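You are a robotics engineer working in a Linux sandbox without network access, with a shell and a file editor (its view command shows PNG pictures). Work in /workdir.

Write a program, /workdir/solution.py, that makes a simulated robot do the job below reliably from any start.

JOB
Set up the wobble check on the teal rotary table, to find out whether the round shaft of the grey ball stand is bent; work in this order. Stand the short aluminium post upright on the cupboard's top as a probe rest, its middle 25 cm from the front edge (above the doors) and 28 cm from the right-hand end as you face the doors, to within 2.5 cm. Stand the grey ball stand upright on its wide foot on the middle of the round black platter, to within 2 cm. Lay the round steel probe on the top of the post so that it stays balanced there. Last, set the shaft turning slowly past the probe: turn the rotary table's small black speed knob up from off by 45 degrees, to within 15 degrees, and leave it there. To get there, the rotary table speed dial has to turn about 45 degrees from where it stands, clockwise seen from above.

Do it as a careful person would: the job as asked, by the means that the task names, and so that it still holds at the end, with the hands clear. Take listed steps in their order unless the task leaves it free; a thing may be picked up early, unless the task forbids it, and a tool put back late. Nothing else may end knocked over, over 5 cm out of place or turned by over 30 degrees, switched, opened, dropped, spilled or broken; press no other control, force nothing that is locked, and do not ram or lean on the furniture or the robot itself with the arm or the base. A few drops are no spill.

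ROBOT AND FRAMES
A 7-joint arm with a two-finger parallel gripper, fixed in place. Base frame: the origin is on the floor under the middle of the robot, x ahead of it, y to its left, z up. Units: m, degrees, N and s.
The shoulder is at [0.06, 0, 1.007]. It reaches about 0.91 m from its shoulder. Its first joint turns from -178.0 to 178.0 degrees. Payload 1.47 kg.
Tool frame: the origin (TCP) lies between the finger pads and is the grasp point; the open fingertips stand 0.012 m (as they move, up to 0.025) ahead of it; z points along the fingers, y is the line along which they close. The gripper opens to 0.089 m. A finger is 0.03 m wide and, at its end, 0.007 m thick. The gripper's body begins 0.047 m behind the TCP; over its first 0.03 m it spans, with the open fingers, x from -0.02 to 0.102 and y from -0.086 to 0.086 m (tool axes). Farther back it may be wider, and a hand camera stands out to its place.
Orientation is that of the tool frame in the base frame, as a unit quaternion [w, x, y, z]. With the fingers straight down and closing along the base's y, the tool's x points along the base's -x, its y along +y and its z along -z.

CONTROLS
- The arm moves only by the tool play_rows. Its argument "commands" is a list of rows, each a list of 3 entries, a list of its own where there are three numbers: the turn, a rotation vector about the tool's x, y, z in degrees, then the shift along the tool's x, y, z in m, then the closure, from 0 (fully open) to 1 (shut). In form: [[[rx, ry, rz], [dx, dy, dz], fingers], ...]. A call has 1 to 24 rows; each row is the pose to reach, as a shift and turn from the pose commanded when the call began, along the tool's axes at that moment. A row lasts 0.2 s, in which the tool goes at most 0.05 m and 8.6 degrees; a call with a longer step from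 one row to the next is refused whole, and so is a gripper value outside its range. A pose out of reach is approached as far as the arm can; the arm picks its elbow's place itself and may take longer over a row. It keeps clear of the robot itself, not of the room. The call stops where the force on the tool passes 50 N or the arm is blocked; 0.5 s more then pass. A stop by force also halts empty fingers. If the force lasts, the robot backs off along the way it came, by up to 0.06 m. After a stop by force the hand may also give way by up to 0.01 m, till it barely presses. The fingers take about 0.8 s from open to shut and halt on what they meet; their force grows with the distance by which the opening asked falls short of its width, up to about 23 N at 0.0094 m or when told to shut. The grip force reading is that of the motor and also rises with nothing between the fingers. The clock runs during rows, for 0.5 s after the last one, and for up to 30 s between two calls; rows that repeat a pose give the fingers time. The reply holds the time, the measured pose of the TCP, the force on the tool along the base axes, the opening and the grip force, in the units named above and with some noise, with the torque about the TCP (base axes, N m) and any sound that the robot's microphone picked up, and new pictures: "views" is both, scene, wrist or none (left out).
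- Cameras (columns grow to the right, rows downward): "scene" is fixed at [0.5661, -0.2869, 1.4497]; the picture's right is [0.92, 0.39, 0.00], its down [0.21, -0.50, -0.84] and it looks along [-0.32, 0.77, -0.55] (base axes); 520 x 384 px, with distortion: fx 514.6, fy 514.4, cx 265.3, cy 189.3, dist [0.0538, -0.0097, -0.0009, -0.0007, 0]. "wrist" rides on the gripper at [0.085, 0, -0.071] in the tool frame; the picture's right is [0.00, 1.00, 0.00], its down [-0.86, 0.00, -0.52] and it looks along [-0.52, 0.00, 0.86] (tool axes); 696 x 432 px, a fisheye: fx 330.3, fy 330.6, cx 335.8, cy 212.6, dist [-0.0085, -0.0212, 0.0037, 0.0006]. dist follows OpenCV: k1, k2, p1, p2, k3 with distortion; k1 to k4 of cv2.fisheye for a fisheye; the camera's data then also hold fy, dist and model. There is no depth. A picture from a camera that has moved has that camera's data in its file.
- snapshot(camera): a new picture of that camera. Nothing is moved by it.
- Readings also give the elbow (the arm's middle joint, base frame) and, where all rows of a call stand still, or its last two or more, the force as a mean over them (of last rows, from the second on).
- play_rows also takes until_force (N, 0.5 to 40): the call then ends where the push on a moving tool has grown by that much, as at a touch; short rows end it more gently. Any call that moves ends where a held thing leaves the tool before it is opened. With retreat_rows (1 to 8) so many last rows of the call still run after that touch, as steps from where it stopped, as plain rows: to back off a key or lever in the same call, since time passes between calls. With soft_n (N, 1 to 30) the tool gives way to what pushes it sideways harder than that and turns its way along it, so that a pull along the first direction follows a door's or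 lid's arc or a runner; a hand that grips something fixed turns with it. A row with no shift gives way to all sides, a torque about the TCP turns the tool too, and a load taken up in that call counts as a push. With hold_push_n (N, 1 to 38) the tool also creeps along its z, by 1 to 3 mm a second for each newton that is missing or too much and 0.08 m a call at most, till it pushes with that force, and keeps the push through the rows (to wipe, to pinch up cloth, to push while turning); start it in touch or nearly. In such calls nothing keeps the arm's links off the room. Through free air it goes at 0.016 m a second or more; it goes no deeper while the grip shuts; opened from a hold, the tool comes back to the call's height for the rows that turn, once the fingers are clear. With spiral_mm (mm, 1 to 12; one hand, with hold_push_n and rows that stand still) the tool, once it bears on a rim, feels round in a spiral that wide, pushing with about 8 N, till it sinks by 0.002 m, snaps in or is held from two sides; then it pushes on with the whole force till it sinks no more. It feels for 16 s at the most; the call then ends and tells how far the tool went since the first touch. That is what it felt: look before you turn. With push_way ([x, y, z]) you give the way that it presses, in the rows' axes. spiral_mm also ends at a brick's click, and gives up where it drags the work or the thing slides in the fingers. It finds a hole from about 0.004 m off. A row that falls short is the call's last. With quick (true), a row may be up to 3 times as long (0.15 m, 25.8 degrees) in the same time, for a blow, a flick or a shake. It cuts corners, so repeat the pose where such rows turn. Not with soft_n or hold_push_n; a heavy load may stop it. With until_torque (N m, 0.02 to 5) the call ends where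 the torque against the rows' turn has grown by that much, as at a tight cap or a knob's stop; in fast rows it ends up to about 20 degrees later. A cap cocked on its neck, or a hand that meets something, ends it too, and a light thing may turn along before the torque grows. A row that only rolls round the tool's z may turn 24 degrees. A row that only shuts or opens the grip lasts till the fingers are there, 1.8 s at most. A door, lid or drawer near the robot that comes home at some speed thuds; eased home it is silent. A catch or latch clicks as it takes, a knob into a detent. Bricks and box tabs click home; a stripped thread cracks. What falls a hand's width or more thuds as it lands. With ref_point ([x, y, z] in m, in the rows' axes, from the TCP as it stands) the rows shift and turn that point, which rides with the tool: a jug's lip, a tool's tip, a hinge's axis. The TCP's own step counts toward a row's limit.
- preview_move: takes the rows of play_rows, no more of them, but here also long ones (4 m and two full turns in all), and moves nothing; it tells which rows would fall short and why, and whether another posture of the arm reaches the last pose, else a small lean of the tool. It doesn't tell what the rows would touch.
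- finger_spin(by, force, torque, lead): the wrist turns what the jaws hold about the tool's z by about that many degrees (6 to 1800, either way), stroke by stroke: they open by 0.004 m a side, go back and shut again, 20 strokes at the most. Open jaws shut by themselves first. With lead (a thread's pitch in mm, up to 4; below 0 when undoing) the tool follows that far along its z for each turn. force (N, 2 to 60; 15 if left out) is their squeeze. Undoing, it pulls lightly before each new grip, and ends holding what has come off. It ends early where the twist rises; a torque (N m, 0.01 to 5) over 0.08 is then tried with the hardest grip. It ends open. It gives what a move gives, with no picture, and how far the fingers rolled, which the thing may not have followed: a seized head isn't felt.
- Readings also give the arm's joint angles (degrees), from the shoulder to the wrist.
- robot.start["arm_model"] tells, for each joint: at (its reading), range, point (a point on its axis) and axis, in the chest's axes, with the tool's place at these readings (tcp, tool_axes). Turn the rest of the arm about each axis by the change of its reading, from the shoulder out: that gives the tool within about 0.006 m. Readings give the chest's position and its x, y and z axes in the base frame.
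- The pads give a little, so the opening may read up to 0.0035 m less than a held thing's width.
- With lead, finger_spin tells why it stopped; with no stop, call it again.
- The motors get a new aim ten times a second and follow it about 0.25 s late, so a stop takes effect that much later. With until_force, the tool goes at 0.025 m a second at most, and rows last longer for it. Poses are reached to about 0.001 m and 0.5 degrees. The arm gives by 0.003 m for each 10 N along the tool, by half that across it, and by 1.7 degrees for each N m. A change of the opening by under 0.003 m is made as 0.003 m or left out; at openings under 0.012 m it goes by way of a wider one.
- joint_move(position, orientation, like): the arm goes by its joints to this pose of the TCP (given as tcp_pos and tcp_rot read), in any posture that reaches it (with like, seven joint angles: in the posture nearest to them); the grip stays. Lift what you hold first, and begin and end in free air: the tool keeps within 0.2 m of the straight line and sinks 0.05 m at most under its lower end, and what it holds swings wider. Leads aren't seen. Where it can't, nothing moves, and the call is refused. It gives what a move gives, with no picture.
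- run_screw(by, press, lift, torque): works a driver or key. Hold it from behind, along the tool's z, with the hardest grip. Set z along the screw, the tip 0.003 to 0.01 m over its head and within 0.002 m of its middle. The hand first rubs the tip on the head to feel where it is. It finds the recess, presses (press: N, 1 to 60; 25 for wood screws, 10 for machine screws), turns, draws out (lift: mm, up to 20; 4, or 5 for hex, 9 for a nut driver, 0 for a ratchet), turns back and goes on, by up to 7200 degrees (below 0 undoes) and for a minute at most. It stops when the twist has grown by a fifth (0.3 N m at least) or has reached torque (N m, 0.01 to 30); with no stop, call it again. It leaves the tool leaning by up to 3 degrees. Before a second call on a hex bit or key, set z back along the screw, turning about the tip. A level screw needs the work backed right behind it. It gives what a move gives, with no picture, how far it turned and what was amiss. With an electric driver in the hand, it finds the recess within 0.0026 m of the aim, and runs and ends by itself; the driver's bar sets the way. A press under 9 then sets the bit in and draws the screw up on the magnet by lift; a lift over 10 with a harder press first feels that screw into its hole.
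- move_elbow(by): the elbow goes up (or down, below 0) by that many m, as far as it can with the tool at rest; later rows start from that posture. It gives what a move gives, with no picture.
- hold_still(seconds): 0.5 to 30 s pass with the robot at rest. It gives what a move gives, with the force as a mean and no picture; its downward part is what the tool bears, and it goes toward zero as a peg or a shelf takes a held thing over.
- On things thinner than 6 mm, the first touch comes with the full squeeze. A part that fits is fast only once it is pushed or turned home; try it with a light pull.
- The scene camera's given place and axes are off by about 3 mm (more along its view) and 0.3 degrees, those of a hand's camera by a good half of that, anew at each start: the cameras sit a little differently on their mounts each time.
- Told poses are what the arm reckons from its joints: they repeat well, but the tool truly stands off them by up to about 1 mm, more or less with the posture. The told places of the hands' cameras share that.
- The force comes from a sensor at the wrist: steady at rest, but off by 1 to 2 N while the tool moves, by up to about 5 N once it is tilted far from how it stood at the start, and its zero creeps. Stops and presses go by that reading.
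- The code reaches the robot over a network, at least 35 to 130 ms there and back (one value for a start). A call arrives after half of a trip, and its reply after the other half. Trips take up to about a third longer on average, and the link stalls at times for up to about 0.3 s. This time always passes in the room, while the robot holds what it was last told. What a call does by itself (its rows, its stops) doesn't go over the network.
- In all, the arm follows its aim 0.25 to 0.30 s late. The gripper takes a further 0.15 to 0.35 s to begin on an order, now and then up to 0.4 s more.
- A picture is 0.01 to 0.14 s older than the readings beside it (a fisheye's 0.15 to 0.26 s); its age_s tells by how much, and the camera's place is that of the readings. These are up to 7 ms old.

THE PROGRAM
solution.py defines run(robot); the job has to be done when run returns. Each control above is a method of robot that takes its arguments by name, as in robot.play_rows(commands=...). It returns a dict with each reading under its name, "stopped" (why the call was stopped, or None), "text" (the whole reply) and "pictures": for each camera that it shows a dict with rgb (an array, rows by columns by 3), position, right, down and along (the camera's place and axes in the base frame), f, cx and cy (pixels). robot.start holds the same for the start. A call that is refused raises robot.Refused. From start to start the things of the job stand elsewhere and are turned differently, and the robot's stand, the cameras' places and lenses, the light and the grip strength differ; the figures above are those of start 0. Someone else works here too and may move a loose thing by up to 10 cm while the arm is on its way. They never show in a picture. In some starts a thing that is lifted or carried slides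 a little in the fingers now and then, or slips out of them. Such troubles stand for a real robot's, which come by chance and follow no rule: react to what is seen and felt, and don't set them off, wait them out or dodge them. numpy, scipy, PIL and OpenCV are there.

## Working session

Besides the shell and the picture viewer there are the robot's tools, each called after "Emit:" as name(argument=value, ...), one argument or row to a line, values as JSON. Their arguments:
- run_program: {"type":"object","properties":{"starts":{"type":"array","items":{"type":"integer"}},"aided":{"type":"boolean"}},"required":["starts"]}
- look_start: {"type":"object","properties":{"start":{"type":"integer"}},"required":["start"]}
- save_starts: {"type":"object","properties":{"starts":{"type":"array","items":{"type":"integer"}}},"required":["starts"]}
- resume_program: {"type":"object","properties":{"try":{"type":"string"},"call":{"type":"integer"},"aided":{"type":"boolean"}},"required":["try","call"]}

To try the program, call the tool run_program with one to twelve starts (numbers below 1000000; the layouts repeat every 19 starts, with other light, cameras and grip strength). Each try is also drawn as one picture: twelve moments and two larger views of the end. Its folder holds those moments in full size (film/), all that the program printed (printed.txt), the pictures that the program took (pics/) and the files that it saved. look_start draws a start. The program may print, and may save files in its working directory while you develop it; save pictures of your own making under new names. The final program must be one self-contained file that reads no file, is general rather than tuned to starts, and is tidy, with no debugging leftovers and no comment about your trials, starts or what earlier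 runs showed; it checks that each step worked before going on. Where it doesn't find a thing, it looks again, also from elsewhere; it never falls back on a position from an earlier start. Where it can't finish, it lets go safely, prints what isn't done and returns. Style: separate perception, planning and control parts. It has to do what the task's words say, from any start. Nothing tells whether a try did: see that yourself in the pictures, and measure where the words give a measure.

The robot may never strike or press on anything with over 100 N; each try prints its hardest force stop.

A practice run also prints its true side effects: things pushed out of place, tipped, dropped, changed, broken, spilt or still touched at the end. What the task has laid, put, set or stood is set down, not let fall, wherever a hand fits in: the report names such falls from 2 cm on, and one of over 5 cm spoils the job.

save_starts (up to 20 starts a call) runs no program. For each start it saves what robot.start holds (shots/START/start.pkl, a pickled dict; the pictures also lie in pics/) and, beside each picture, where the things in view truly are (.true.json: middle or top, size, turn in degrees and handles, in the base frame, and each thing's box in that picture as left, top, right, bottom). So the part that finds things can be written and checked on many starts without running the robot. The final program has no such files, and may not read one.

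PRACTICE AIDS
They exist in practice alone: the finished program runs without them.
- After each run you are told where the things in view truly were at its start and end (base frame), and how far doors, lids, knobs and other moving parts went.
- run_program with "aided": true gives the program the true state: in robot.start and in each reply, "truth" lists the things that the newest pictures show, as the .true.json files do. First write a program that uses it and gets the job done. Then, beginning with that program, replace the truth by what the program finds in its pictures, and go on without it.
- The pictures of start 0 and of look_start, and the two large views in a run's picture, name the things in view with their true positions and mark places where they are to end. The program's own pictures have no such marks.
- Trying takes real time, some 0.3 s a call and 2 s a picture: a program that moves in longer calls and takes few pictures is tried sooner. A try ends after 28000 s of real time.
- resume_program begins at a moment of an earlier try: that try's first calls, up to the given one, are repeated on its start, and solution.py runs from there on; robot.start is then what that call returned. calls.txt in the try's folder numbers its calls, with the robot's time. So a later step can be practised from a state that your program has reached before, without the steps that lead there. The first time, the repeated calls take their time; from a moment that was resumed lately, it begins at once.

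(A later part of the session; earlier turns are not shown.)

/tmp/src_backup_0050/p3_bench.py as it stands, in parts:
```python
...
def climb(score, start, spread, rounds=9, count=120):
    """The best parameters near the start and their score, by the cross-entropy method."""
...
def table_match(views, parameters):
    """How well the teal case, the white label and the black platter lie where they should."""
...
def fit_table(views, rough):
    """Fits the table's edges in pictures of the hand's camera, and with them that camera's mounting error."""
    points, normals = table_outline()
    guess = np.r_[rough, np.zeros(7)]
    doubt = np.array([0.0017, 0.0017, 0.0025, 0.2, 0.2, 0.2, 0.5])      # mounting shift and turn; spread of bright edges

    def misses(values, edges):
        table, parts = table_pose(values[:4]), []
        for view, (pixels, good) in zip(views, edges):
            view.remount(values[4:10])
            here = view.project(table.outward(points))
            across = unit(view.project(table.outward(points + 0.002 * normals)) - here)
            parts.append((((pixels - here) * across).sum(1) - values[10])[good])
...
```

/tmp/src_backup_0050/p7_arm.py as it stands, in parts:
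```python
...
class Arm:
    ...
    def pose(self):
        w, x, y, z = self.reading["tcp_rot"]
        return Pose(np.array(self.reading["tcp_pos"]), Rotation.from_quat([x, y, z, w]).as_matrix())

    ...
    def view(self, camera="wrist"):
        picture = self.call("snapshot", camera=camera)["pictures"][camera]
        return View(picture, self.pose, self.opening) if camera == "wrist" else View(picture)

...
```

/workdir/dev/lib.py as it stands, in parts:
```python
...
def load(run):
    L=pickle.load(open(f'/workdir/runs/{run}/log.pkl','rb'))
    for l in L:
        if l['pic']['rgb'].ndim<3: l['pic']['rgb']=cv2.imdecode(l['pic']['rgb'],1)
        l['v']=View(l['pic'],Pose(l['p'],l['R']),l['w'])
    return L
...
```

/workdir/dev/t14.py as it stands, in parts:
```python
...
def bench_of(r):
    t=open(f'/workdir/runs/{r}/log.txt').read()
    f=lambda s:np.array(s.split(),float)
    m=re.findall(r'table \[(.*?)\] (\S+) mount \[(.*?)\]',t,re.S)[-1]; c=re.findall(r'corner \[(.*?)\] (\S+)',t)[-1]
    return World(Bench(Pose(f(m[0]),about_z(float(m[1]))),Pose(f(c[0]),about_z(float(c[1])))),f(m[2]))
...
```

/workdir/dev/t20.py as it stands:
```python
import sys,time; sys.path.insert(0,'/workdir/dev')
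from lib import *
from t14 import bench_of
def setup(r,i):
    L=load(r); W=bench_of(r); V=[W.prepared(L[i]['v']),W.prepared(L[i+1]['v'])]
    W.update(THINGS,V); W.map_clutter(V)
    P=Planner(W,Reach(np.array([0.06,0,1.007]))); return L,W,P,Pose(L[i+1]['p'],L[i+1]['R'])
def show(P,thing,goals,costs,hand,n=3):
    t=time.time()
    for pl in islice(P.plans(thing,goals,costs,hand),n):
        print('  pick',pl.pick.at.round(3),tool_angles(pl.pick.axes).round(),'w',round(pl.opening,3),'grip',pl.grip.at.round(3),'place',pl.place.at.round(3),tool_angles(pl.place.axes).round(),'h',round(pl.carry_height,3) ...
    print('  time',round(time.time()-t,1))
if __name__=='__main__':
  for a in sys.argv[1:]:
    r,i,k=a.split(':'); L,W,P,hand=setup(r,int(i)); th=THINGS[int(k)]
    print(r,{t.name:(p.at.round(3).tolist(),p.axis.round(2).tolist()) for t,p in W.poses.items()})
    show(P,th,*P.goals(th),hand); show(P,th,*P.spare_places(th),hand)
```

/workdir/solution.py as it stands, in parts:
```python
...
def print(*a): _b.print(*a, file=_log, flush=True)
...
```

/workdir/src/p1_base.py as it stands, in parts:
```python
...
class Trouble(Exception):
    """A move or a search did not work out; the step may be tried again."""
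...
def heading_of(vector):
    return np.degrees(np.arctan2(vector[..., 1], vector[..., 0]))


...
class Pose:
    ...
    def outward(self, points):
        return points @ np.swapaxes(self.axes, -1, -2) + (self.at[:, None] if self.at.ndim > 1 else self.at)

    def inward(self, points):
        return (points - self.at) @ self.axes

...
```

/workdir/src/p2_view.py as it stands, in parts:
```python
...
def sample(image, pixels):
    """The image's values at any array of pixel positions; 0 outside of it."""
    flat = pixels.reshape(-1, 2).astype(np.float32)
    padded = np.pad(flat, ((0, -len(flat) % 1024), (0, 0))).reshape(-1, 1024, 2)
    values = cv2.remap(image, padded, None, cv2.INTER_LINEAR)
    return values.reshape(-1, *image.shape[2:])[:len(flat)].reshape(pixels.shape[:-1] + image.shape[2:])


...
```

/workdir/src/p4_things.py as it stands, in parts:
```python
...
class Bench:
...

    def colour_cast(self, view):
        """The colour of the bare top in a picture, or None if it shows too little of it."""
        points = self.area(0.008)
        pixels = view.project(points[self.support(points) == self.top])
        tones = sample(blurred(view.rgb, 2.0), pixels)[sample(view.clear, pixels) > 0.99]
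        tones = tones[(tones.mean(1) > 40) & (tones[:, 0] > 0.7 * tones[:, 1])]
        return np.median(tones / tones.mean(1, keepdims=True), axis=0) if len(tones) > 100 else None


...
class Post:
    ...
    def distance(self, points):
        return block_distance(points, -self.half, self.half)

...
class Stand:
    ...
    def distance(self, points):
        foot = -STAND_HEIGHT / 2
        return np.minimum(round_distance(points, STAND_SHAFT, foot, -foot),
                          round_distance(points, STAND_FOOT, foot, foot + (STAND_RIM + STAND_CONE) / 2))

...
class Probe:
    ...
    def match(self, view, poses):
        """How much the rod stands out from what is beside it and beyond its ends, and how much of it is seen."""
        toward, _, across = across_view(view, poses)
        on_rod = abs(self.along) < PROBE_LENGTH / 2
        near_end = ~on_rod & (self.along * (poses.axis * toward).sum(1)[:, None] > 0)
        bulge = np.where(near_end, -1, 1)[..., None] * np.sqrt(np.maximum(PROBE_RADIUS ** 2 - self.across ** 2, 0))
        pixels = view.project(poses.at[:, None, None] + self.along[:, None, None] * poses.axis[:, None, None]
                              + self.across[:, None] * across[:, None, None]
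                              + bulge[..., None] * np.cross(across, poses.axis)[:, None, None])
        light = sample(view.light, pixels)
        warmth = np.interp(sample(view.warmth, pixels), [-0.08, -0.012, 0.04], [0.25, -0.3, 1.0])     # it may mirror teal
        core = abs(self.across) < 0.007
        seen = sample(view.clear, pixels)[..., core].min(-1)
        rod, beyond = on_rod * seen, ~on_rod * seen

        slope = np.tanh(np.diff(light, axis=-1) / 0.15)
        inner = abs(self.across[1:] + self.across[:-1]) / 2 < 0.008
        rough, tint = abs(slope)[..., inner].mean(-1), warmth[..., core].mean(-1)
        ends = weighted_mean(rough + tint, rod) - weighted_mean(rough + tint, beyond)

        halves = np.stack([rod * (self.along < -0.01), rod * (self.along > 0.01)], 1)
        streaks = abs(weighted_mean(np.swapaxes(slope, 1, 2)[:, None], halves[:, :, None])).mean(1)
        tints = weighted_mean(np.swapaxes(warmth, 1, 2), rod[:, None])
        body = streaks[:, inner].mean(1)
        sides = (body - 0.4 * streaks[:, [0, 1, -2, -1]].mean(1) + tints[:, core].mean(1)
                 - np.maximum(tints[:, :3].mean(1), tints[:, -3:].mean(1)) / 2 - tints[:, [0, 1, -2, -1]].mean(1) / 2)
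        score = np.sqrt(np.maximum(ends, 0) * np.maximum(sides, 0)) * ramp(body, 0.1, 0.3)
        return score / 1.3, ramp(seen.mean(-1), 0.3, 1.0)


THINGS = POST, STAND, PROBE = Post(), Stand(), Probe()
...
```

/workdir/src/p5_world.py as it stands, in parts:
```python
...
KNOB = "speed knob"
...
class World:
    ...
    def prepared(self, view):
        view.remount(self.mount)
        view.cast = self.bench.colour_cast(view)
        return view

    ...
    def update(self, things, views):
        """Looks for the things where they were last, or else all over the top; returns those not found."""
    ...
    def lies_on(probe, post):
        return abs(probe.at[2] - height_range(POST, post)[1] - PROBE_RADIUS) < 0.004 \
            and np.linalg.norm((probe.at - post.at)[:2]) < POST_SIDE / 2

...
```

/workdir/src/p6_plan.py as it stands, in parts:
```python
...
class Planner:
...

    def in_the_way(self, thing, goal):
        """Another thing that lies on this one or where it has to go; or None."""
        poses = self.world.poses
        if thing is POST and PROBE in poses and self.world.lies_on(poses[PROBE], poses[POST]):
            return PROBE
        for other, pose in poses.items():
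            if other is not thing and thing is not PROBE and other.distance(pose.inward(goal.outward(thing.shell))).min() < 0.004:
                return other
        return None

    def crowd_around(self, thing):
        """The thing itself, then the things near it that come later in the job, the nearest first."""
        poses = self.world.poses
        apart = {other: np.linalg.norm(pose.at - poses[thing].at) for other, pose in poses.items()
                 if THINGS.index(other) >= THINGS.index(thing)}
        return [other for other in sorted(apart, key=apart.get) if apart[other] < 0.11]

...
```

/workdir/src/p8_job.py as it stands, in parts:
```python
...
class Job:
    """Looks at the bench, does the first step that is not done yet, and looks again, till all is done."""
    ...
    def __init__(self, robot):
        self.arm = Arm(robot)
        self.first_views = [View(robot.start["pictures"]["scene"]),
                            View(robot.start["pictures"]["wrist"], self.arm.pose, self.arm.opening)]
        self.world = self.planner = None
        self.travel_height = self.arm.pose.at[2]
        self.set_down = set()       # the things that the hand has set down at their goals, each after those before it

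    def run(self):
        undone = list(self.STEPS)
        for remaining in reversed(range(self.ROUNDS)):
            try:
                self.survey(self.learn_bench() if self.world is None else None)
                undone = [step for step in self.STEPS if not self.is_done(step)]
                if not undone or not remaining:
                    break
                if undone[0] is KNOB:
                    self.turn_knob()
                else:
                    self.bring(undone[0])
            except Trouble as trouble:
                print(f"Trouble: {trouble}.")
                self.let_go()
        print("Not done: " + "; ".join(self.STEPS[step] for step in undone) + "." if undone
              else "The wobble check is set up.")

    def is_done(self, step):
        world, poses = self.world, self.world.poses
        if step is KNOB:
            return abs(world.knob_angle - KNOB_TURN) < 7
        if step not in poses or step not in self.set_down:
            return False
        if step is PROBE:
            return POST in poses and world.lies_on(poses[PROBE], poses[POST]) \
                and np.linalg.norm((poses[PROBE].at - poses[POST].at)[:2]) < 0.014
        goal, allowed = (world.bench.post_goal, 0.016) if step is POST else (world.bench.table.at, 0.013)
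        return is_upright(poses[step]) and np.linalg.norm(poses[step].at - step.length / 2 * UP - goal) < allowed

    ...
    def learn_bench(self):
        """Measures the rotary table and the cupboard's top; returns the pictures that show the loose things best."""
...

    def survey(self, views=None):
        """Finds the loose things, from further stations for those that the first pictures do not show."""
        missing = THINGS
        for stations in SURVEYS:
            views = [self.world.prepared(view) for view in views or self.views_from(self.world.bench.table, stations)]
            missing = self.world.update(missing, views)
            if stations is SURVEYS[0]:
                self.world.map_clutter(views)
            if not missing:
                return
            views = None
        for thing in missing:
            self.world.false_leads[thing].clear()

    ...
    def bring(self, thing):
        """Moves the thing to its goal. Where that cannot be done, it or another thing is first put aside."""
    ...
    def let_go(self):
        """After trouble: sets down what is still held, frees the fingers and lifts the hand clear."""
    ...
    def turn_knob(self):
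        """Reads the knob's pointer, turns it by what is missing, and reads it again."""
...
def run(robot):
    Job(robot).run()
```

View /workdir/runs/013_start108/film.png

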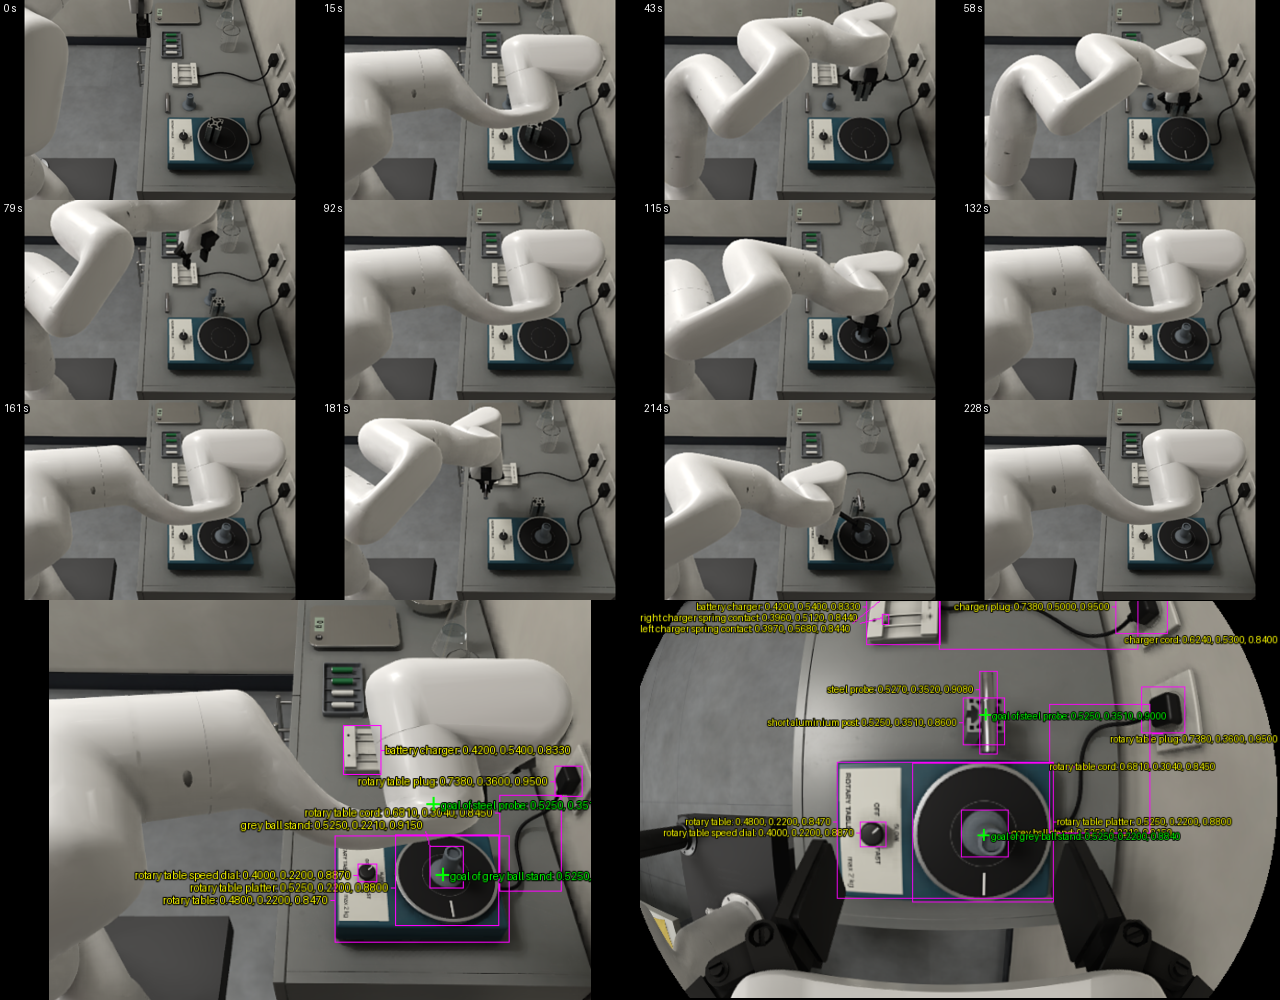

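```bash
cd /workdir; cat dev/slides.py | head -30; python3 dev/slides.py 2>&1 | tail -24 | cut -c1-170
cat > dev/t22.py <<'EOF'
import sys,time; sys.path.insert(0,'/workdir/dev')
from t20 import *
for r in sys.argv[1:]:
    L=load(r); W=bench_of(r); T=W.bench.table; o=[]
    I=[i for i,l in enumerate(L) if 'survey' in l['tag'] and 'learn' not in l['tag']]
    for i in I[::2]:
        V=[W.prepared(L[i]['v']),W.prepared(L[i+1]['v'])]; t=time.time()
        s=np.r_[T.at,heading_of(T.axes[:,0])]
        f,sc=climb(lambda tries: table_match(V,tries), s,[0.01,0.01,0.0,2.0],rounds=6,count=64)
        o.append(f'{1000*np.linalg.norm(f[:2]-s[:2]):.1f}/{f[3]-s[3]:.1f}/{sc:.2f}')
    print(r,' '.join(o),round(time.time()-t,2))
EOF
python3 dev/t22.py $(cd runs; ls -d 013* 012_start2*)
```

```text
import sys,re,os,numpy as np
for r in sorted(os.listdir('runs')):
    if r<sys.argv[1] or not os.path.exists(f'runs/{r}/log.txt'): continue
    o=[]; tr=None
    for l in open(f'runs/{r}/log.txt'):
        m=re.search(r' p\[(.*?)\] a\[(.*?)\].* w([\d.]+)',l)
        if m: p=np.array(eval(m[1])); a=eval(m[2]); w=float(m[3])
        if 'SNAP' in l: tr={k:(np.array(eval(c)),float(y),t) for k,c,y,t in re.findall(r' ([PSR])\[(.*?)\]/(\S+)/(\S+)',l)}
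        if 'close_on<take' in l:
            k='P' if w>0.033 else 'S' if w>0.02 else 'R'; g=tr[k][0]-p; ga=a[0]
        if 'SNAP' in l and '_feel<carry' in l:
            d=tr[k][0]-p; th=np.radians(a[0]-ga); R=np.array([[np.cos(th),-np.sin(th),0],[np.sin(th),np.cos(th),0],[0,0,1]])
            e=(d-R@g)*1000; th=np.radians(a[0]); e=np.array([[np.cos(th),np.sin(th),0],[-np.sin(th),np.cos(th),0],[0,0,1]])@e
            o.append(f"{k}{e.round().astype(int).tolist()}/{tr[k][2]}".replace(' ',''))
        if 'slipped' in l: o.append(k+'-OUT')
    print(r,' '.join(o))
Traceback (most recent call last):
  File "/workdir/dev/slides.py", line 3, in <module>
    if r<sys.argv[1] or not os.path.exists(f'runs/{r}/log.txt'): continue
         ~~~~~~~~^^^
IndexError: list index out of range
012_start23 2.1/-0.1/0.68 2.1/-0.1/0.67 3.1/-0.4/0.67 2.5/-0.3/0.67 2.6/-0.4/0.67 2.2/-0.2/0.68 2.1/-0.1/0.63 2.7/-0.5/0.67 1.8/0.1/0.62 1.2/0.0/0.62 2.7/-0.4/0.67 2.7/-0.5/0.67 3.0/-0.4/0.67 2.4/-0.3/0.67 1.8/0.1/0.63 1.0/-0.1/0.62 2.1/-0.5/0.67 3.3/-0.4/0.67 2.9/-0.4/0.67 2.7/-0.4/0.67 1.7/0.1/0.62 1.3/0.1/0.61 2.7/-0.3/0.67 2.8/-0.3/0.67 2.6/-0.4/0.67 3.1/-0.5/0.67 1.9/0.1/0.63 1.2/-0.1/0.61 2.5/-0.2/0.67 1.8/-0.1/0.67 0.07
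012_start25 2.1/-0.4/0.66 1.6/-0.0/0.62 0.9/0.4/0.61 3.4/-0.6/0.66 1.3/-0.2/0.62 0.6/0.2/0.61 3.5/-0.5/0.66 1.7/-0.1/0.62 0.6/0.2/0.61 2.6/-0.4/0.66 1.2/-0.2/0.62 1.5/0.2/0.61 2.8/-0.4/0.66 1.5/-0.1/0.62 1.0/0.2/0.61 2.9/-0.2/0.66 1.7/-0.1/0.62 1.0/0.2/0.61 3.0/-0.3/0.66 1.9/-0.1/0.62 2.4/0.1/0.61 2.8/-0.4/0.66 1.4/-0.0/0.62 0.7/0.3/0.61 3.3/0.0/0.66 0.2/-0.1/0.62 0.9/0.1/0.61 2.9/-0.4/0.66 1.9/-0.2/0.62 0.8/-0.0/0.61 2.6/-0.2/0.66 1.7/0.1/0.62 0.6/0.3/0.61 2.8/-0.2/0.66 1.2/-0.1/0.62 0.8/0.2/0.61 3.1/-0.3/0.66 2.0/-0.1/0.62 0.5/0.0/0.61 2.9/-0.4/0.66 1.8/0.0/0.62 0.9/0.2/0.61 3.0/-0.3/0.66 2.1/-0.1/0.62 1.0/0.2/0.61 3.0/-0.5/0.66 1.9/-0.2/0.62 1.0/0.0/0.61 2.8/-0.3/0.66 1.9/-0.1/0.62 0.8/0.2/0.61 2.9/-0.3/0.66 1.9/-0.1/0.62 2.0/0.2/0.61 3.8/-0.6/0.66 1.7/-0.0/0.62 2.3/0.1/0.61 3.4/-0.3/0.66 1.9/-0.1/0.62 1.1/0.2/0.61 2.3/-0.2/0.66 2.1/-0.0/0.62 0.8/-0.1/0.61 0.07
012_start26 3.3/0.1/0.64 2.4/-0.4/0.67 2.4/-0.3/0.65 2.5/-0.2/0.65 1.8/-0.0/0.62 0.8/-0.0/0.60 3.4/-0.5/0.65 2.8/-0.3/0.65 1.7/-0.0/0.62 1.1/-0.1/0.60 2.7/-0.2/0.65 2.7/-0.2/0.65 1.5/-0.2/0.62 1.0/-0.2/0.60 2.7/-0.3/0.65 2.7/-0.0/0.65 1.2/-0.2/0.62 0.9/0.1/0.60 3.4/-0.4/0.65 3.6/-0.4/0.65 1.9/-0.0/0.62 1.4/0.1/0.60 2.6/-0.1/0.65 2.4/-0.4/0.65 1.7/-0.0/0.62 1.2/0.1/0.60 2.9/-0.3/0.65 2.6/-0.3/0.65 2.2/-0.1/0.62 1.1/-0.1/0.60 3.2/-0.2/0.65 2.6/-0.3/0.65 1.5/-0.0/0.62 1.3/0.1/0.60 3.1/-0.4/0.65 2.8/-0.1/0.65 1.6/-0.1/0.62 1.1/-0.1/0.60 2.7/-0.4/0.65 0.06
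012_start27 3.3/0.0/0.66 3.0/-0.1/0.66 3.1/-0.1/0.65 3.4/-0.2/0.65 2.8/-0.1/0.65 3.0/-0.1/0.63 3.0/0.1/0.63 3.0/-0.2/0.62 2.8/-0.3/0.62 3.1/-0.1/0.63 0.06
012_start29 3.2/-0.2/0.67 3.0/-0.2/0.67 2.6/-0.2/0.66 3.9/-0.3/0.66 2.4/-0.1/0.63 2.2/-0.1/0.64 3.3/-0.3/0.64 2.5/-0.1/0.63 0.06
013_start100 2.7/-0.4/0.67 2.7/-0.4/0.64 2.7/-0.6/0.64 3.4/-0.4/0.64 0.06
013_start101 4.3/-0.2/0.65 3.6/-0.2/0.63 3.8/-0.3/0.63 3.3/-0.3/0.63 0.06
013_start102 2.0/-0.4/0.67 2.2/-0.3/0.64 2.3/-0.4/0.64 3.0/-0.6/0.63 0.06
013_start103 2.5/-0.1/0.66 2.3/-0.2/0.66 2.9/-0.1/0.63 2.4/-0.2/0.63 2.7/-0.2/0.62 0.06
013_start104 2.8/-0.2/0.67 2.6/-0.3/0.64 2.9/-0.3/0.64 3.3/-0.1/0.64 0.06
013_start105 2.7/-0.2/0.68 2.9/-0.3/0.65 3.2/-0.4/0.65 3.0/-0.0/0.64 0.06
013_start106 3.0/-0.3/0.68 2.9/-0.6/0.65 2.6/-0.5/0.65 2.4/-0.4/0.64 3.1/-0.4/0.65 0.06
013_start107 2.5/-0.2/0.67 2.4/-0.3/0.65 2.2/-0.4/0.65 2.6/-0.2/0.64 0.06
013_start108 2.4/-0.1/0.66 2.8/-0.1/0.66 3.2/-0.2/0.63 1.9/-0.2/0.63 2.6/-0.2/0.63 2.3/-0.1/0.63 0.06
013_start109 1.9/-0.1/0.67 2.3/-0.1/0.65 2.1/-0.2/0.65 2.8/-0.2/0.65 2.6/-0.1/0.65 0.06
013_start110 2.8/-0.1/0.67 2.6/-0.3/0.65 3.2/-0.4/0.65 2.9/-0.1/0.64 0.06
013_start111 2.9/-0.2/0.66 2.2/-0.1/0.63 2.3/-0.3/0.63 2.8/-0.2/0.64 0.06
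```

```bash
cd /workdir; python3 dev/slides.py 006 2>&1 | grep -v "^01[23]" | cut -c1-150; cat dev/hook_inhand.txt
```

```text
006_start0 P[0,0,0]/0 S[0,0,0]/0
006_start1 P[0,1,0]/0 S[-1,-2,-1]/1
006_start16 P[0,1,0]/0 S-OUT S-OUT S[2,0,-9]/21 S[0,2,-2]/1 R-OUT R-OUT R[0,3,0]/144
006_start3 P[0,0,0]/0 S[0,0,0]/0 R[2,0,1]/1
007_start0 P[0,-1,-1]/0 S[0,-1,0]/0 R[-1,-2,-1]/14
007_start1 P[0,-2,-4]/1 S[0,-1,0]/1 R[1,0,0]/2
007_start2 P[0,-2,0]/1 S[0,0,0]/0 R[-1,-1,1]/1
007_start4 P[-1,0,0]/0 S[1,2,0]/0 R[0,0,0]/0
007_start5 P[1,1,0]/0 S[0,2,0]/0 R[0,-2,0]/7
007_start6 P[0,0,0]/0 S[1,1,0]/0 R[0,1,0]/6
008_start10 P[0,1,-36]/0 S[0,1,-1]/0 R[0,-2,0]/7
008_start11 P[1,-3,0]/0 S[0,0,0]/0 R[0,1,1]/0
008_start12 P[0,0,-4]/0 S[0,0,0]/0 R-OUT R[0,-2,-1]/33
008_start13 P[-1,-1,0]/0 S[-1,1,0]/0 R-OUT R-OUT R[0,-2,-2]/32
008_start14 P[0,-1,0]/0 S[0,0,0]/0 R[0,-2,0]/13
008_start15 P[0,0,-1]/0 S[0,0,0]/0 R[0,2,0]/6
008_start17 P[-1,0,0]/1 S[0,-2,0]/0 R[0,1,0]/0
008_start18 P[-1,0,-1]/0 S[-1,0,0]/0 R[-1,-3,0]/14
008_start7 P[0,0,0]/0 S[-1,0,0]/0 R[0,-1,1]/4
008_start8 P[0,0,0]/0 S[-1,-3,0]/0 R[0,-2,0]/2
008_start9 P[0,1,0]/0 S[0,-1,0]/0 R[-1,-1,0]/9
009_start19 P-OUT S-OUT R-OUT
009_start21 P-OUT S-OUT R-OUT
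009_start23 P-OUT S-OUT
009_start25 P-OUT S-OUT
009_start28 P-OUT S-OUT R-OUT R-OUT
009_start30 P-OUT S-OUT R-OUT
010_start0 
011_start0 
Traceback (most recent call last):
  File "/workdir/dev/slides.py", line 10, in <module>
    k='P' if w>0.033 else 'S' if w>0.02 else 'R'; g=tr[k][0]-p; ga=a[0]
                                                    ~~^^^
KeyError: 'P'
_fd = Arm.feel_down
def _feel(self, target, step=Arm.CREEPING):
    if self.held and step == Arm.CREEPING: self.view()
    return _fd(self, target, step)
Arm.feel_down = _feel
```

```bash
cd /workdir; python3 - <<'EOF'
def sub(f,a,b,n=1):
    s=open(f).read(); assert s.count(a)>=1,(f,a); open(f,'w').write(s.replace(a,b,n))
sub('src/p4_things.py','''    def colour_cast(self, view):''' if '    def colour_cast' in open('src/p4_things.py').read() else '', '''    def is_in_place(self, views):
        """Whether the pictures show the rotary table where it was measured."""
        measured = np.r_[self.table.at, heading_of(self.table.axes[:, 0])]
        found, score = climb(lambda tries: table_match(views, tries), measured, [0.01, 0.01, 0.0, 2.0], 6, 64)
        return score > 0.35 and np.linalg.norm((found - measured) * [1, 1, 1, 0.003]) < 0.01

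    def colour_cast(self, view):''')
EOF
grep -n "is_in_place" -B3 -A3 src/*.py | head -20; awk 'length>120{print FILENAME": "FNR": "length}' src/*.py; python3 -m pyflakes --version 2>&1 | head -1; tail -5 src/p3_bench.py; head -12 src/p4_things.py
```

```text
src/p4_things.py-44-        return np.select([np.hypot(back, left) < PLATTER_RADIUS, case],
src/p4_things.py-45-                         [self.table.at[2], self.table.at[2] + CASE_TOP], self.top)
src/p4_things.py-46-
src/p4_things.py:47:    def is_in_place(self, views):
src/p4_things.py-48-        """Whether the pictures show the rotary table where it was measured."""
src/p4_things.py-49-        measured = np.r_[self.table.at, heading_of(self.table.axes[:, 0])]
src/p4_things.py-50-        found, score = climb(lambda tries: table_match(views, tries), measured, [0.01, 0.01, 0.0, 2.0], 6, 64)
src/p3_bench.py: 117: 121
src/p4_things.py: 218: 122
src/p6_plan.py: 116: 130
python3.13: No module named pyflakes
    if front_score < 0.5 or scores.max() < 0.45:
        raise Trouble("the cupboard's edges are not seen well enough")
    return Pose(frame.outward(np.array([front, offsets[peaks[-1]], 0.0])), frame.axes)


def block_distance(points, low, high):
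    """Signed distance from a block."""
    beyond = np.maximum(np.array(low) - points, points - np.array(high))
    return np.linalg.norm(np.maximum(beyond, 0), axis=-1) + np.minimum(beyond.max(-1), 0)


def round_distance(points, radius, low, high):
    """Signed distance from a cylinder about z."""
    flat = np.stack([np.hypot(points[..., 0], points[..., 1]), points[..., 2]], -1)
    return block_distance(flat, (-radius, low), (radius, high))
```

```bash
cd /workdir; python3 - <<'EOF'
def sub(f,a,b,n=1):
    s=open(f).read(); assert s.count(a)>=1,(f,a); open(f,'w').write(s.replace(a,b,n))
sub('src/p3_bench.py','''    doubt = np.array([0.0017, 0.0017, 0.0025, 0.2, 0.2, 0.2, 0.5])      # mounting shift and turn; spread of bright edges''',
'''    doubt = np.array([0.0017, 0.0017, 0.0025, 0.2, 0.2, 0.2, 0.5])  # mounting shift and turn; spread of bright edges''')
sub('src/p4_things.py','''        warmth = np.interp(sample(view.warmth, pixels), [-0.08, -0.012, 0.04], [0.25, -0.3, 1.0])     # it may mirror teal''',
'''        warmth = np.interp(sample(view.warmth, pixels), [-0.08, -0.012, 0.04], [0.25, -0.3, 1.0])  # it may mirror teal''')
sub('src/p6_plan.py','''        for other, pose in poses.items():
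            if other is not thing and thing is not PROBE and other.distance(pose.inward(goal.outward(thing.shell))).min() < 0.004:
                return other
''','''        for other in poses.keys() - {thing} if thing is not PROBE else ():
            if other.distance(poses[other].inward(goal.outward(thing.shell))).min() < 0.004:
                return other
''')
s=open('src/p6_plan.py').read()
a=s.index('    def in_the_way'); b=s.index('    def crowd_around')
s=s[:a]+'''    def in_the_way(self, thing, goal):
        """Another thing that lies on this one or where it has to go; or None."""
        poses = self.world.poses
        if thing is PROBE:
            return None
        if thing is POST and PROBE in poses and self.world.lies_on(poses[PROBE], poses[POST]):
            return PROBE
        taken = goal.outward(thing.shell)
        return next((other for other, pose in poses.items()
                     if other is not thing and other.distance(pose.inward(taken)).min() < 0.004), None)

'''+s[b:]
open('src/p6_plan.py','w').write(s)

s=open('src/p8_job.py').read()
a=s.index('    def run(self):'); b=s.index('    def is_done')
s=s[:a]+'''    def run(self):
        try:
            self.work()
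        except Exception as error:      # whatever went wrong, the hand must not stay as it is
            print(f"Stopped by an error: {error!r}.")
            self.let_go()
        if self.undone:
            print("Not done: " + "; ".join(self.STEPS[step] for step in self.undone) + ".")
        else:
            print("The wobble check is set up.")

    def work(self):
        for remaining in reversed(range(self.ROUNDS)):
            try:
                self.survey()
                self.undone = [step for step in self.STEPS if not self.is_done(step)]
                if not self.undone or not remaining:
                    return
                if self.undone[0] is KNOB:
                    self.turn_knob()
                else:
                    self.bring(self.undone[0])
            except Trouble as trouble:
                print(f"Trouble: {trouble}.")
                self.let_go()

'''+s[b:]
s=s.replace('''        self.set_down = set() ''','''        self.undone = list(self.STEPS)
        self.set_down = set() ''')
s=s.replace('''    def survey(self, views=None):
        """Finds the loose things, from further stations for those that the first pictures do not show."""
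        missing = THINGS
''','''    def survey(self):
        """Finds the loose things, from further stations for those that the first pictures do not show."""
        views, missing = self.learn_bench() if self.world is None else None, THINGS
''')
s=s.replace('''            missing = self.world.update(missing, views)
''','''            if not self.world.bench.is_in_place(views):
                self.world, self.first_views = None, views
                raise Trouble("the rotary table is no longer where it was measured")
            missing = self.world.update(missing, views)
''')
open('src/p8_job.py','w').write(s)
EOF
awk 'length>120{print FILENAME": "FNR": "length}' src/*.py
# harness: let errors show in the log
python3 - <<'EOF'
s=open('/workdir/dev/harness.txt').read()
if '_work' not in s:
    s=s.replace("def run(robot):\n    r = _Proxy","_work = Job.work\ndef _w(self):\n    try: _work(self)\n    except Exception: print(_tb.format_exc()); raise\nJob.work = _w\ndef run(robot):\n    r = _Proxy")
open('/workdir/dev/harness.txt','w').write(s)
EOF
dev/build.sh dev
```

```text
1600 solution.py
```

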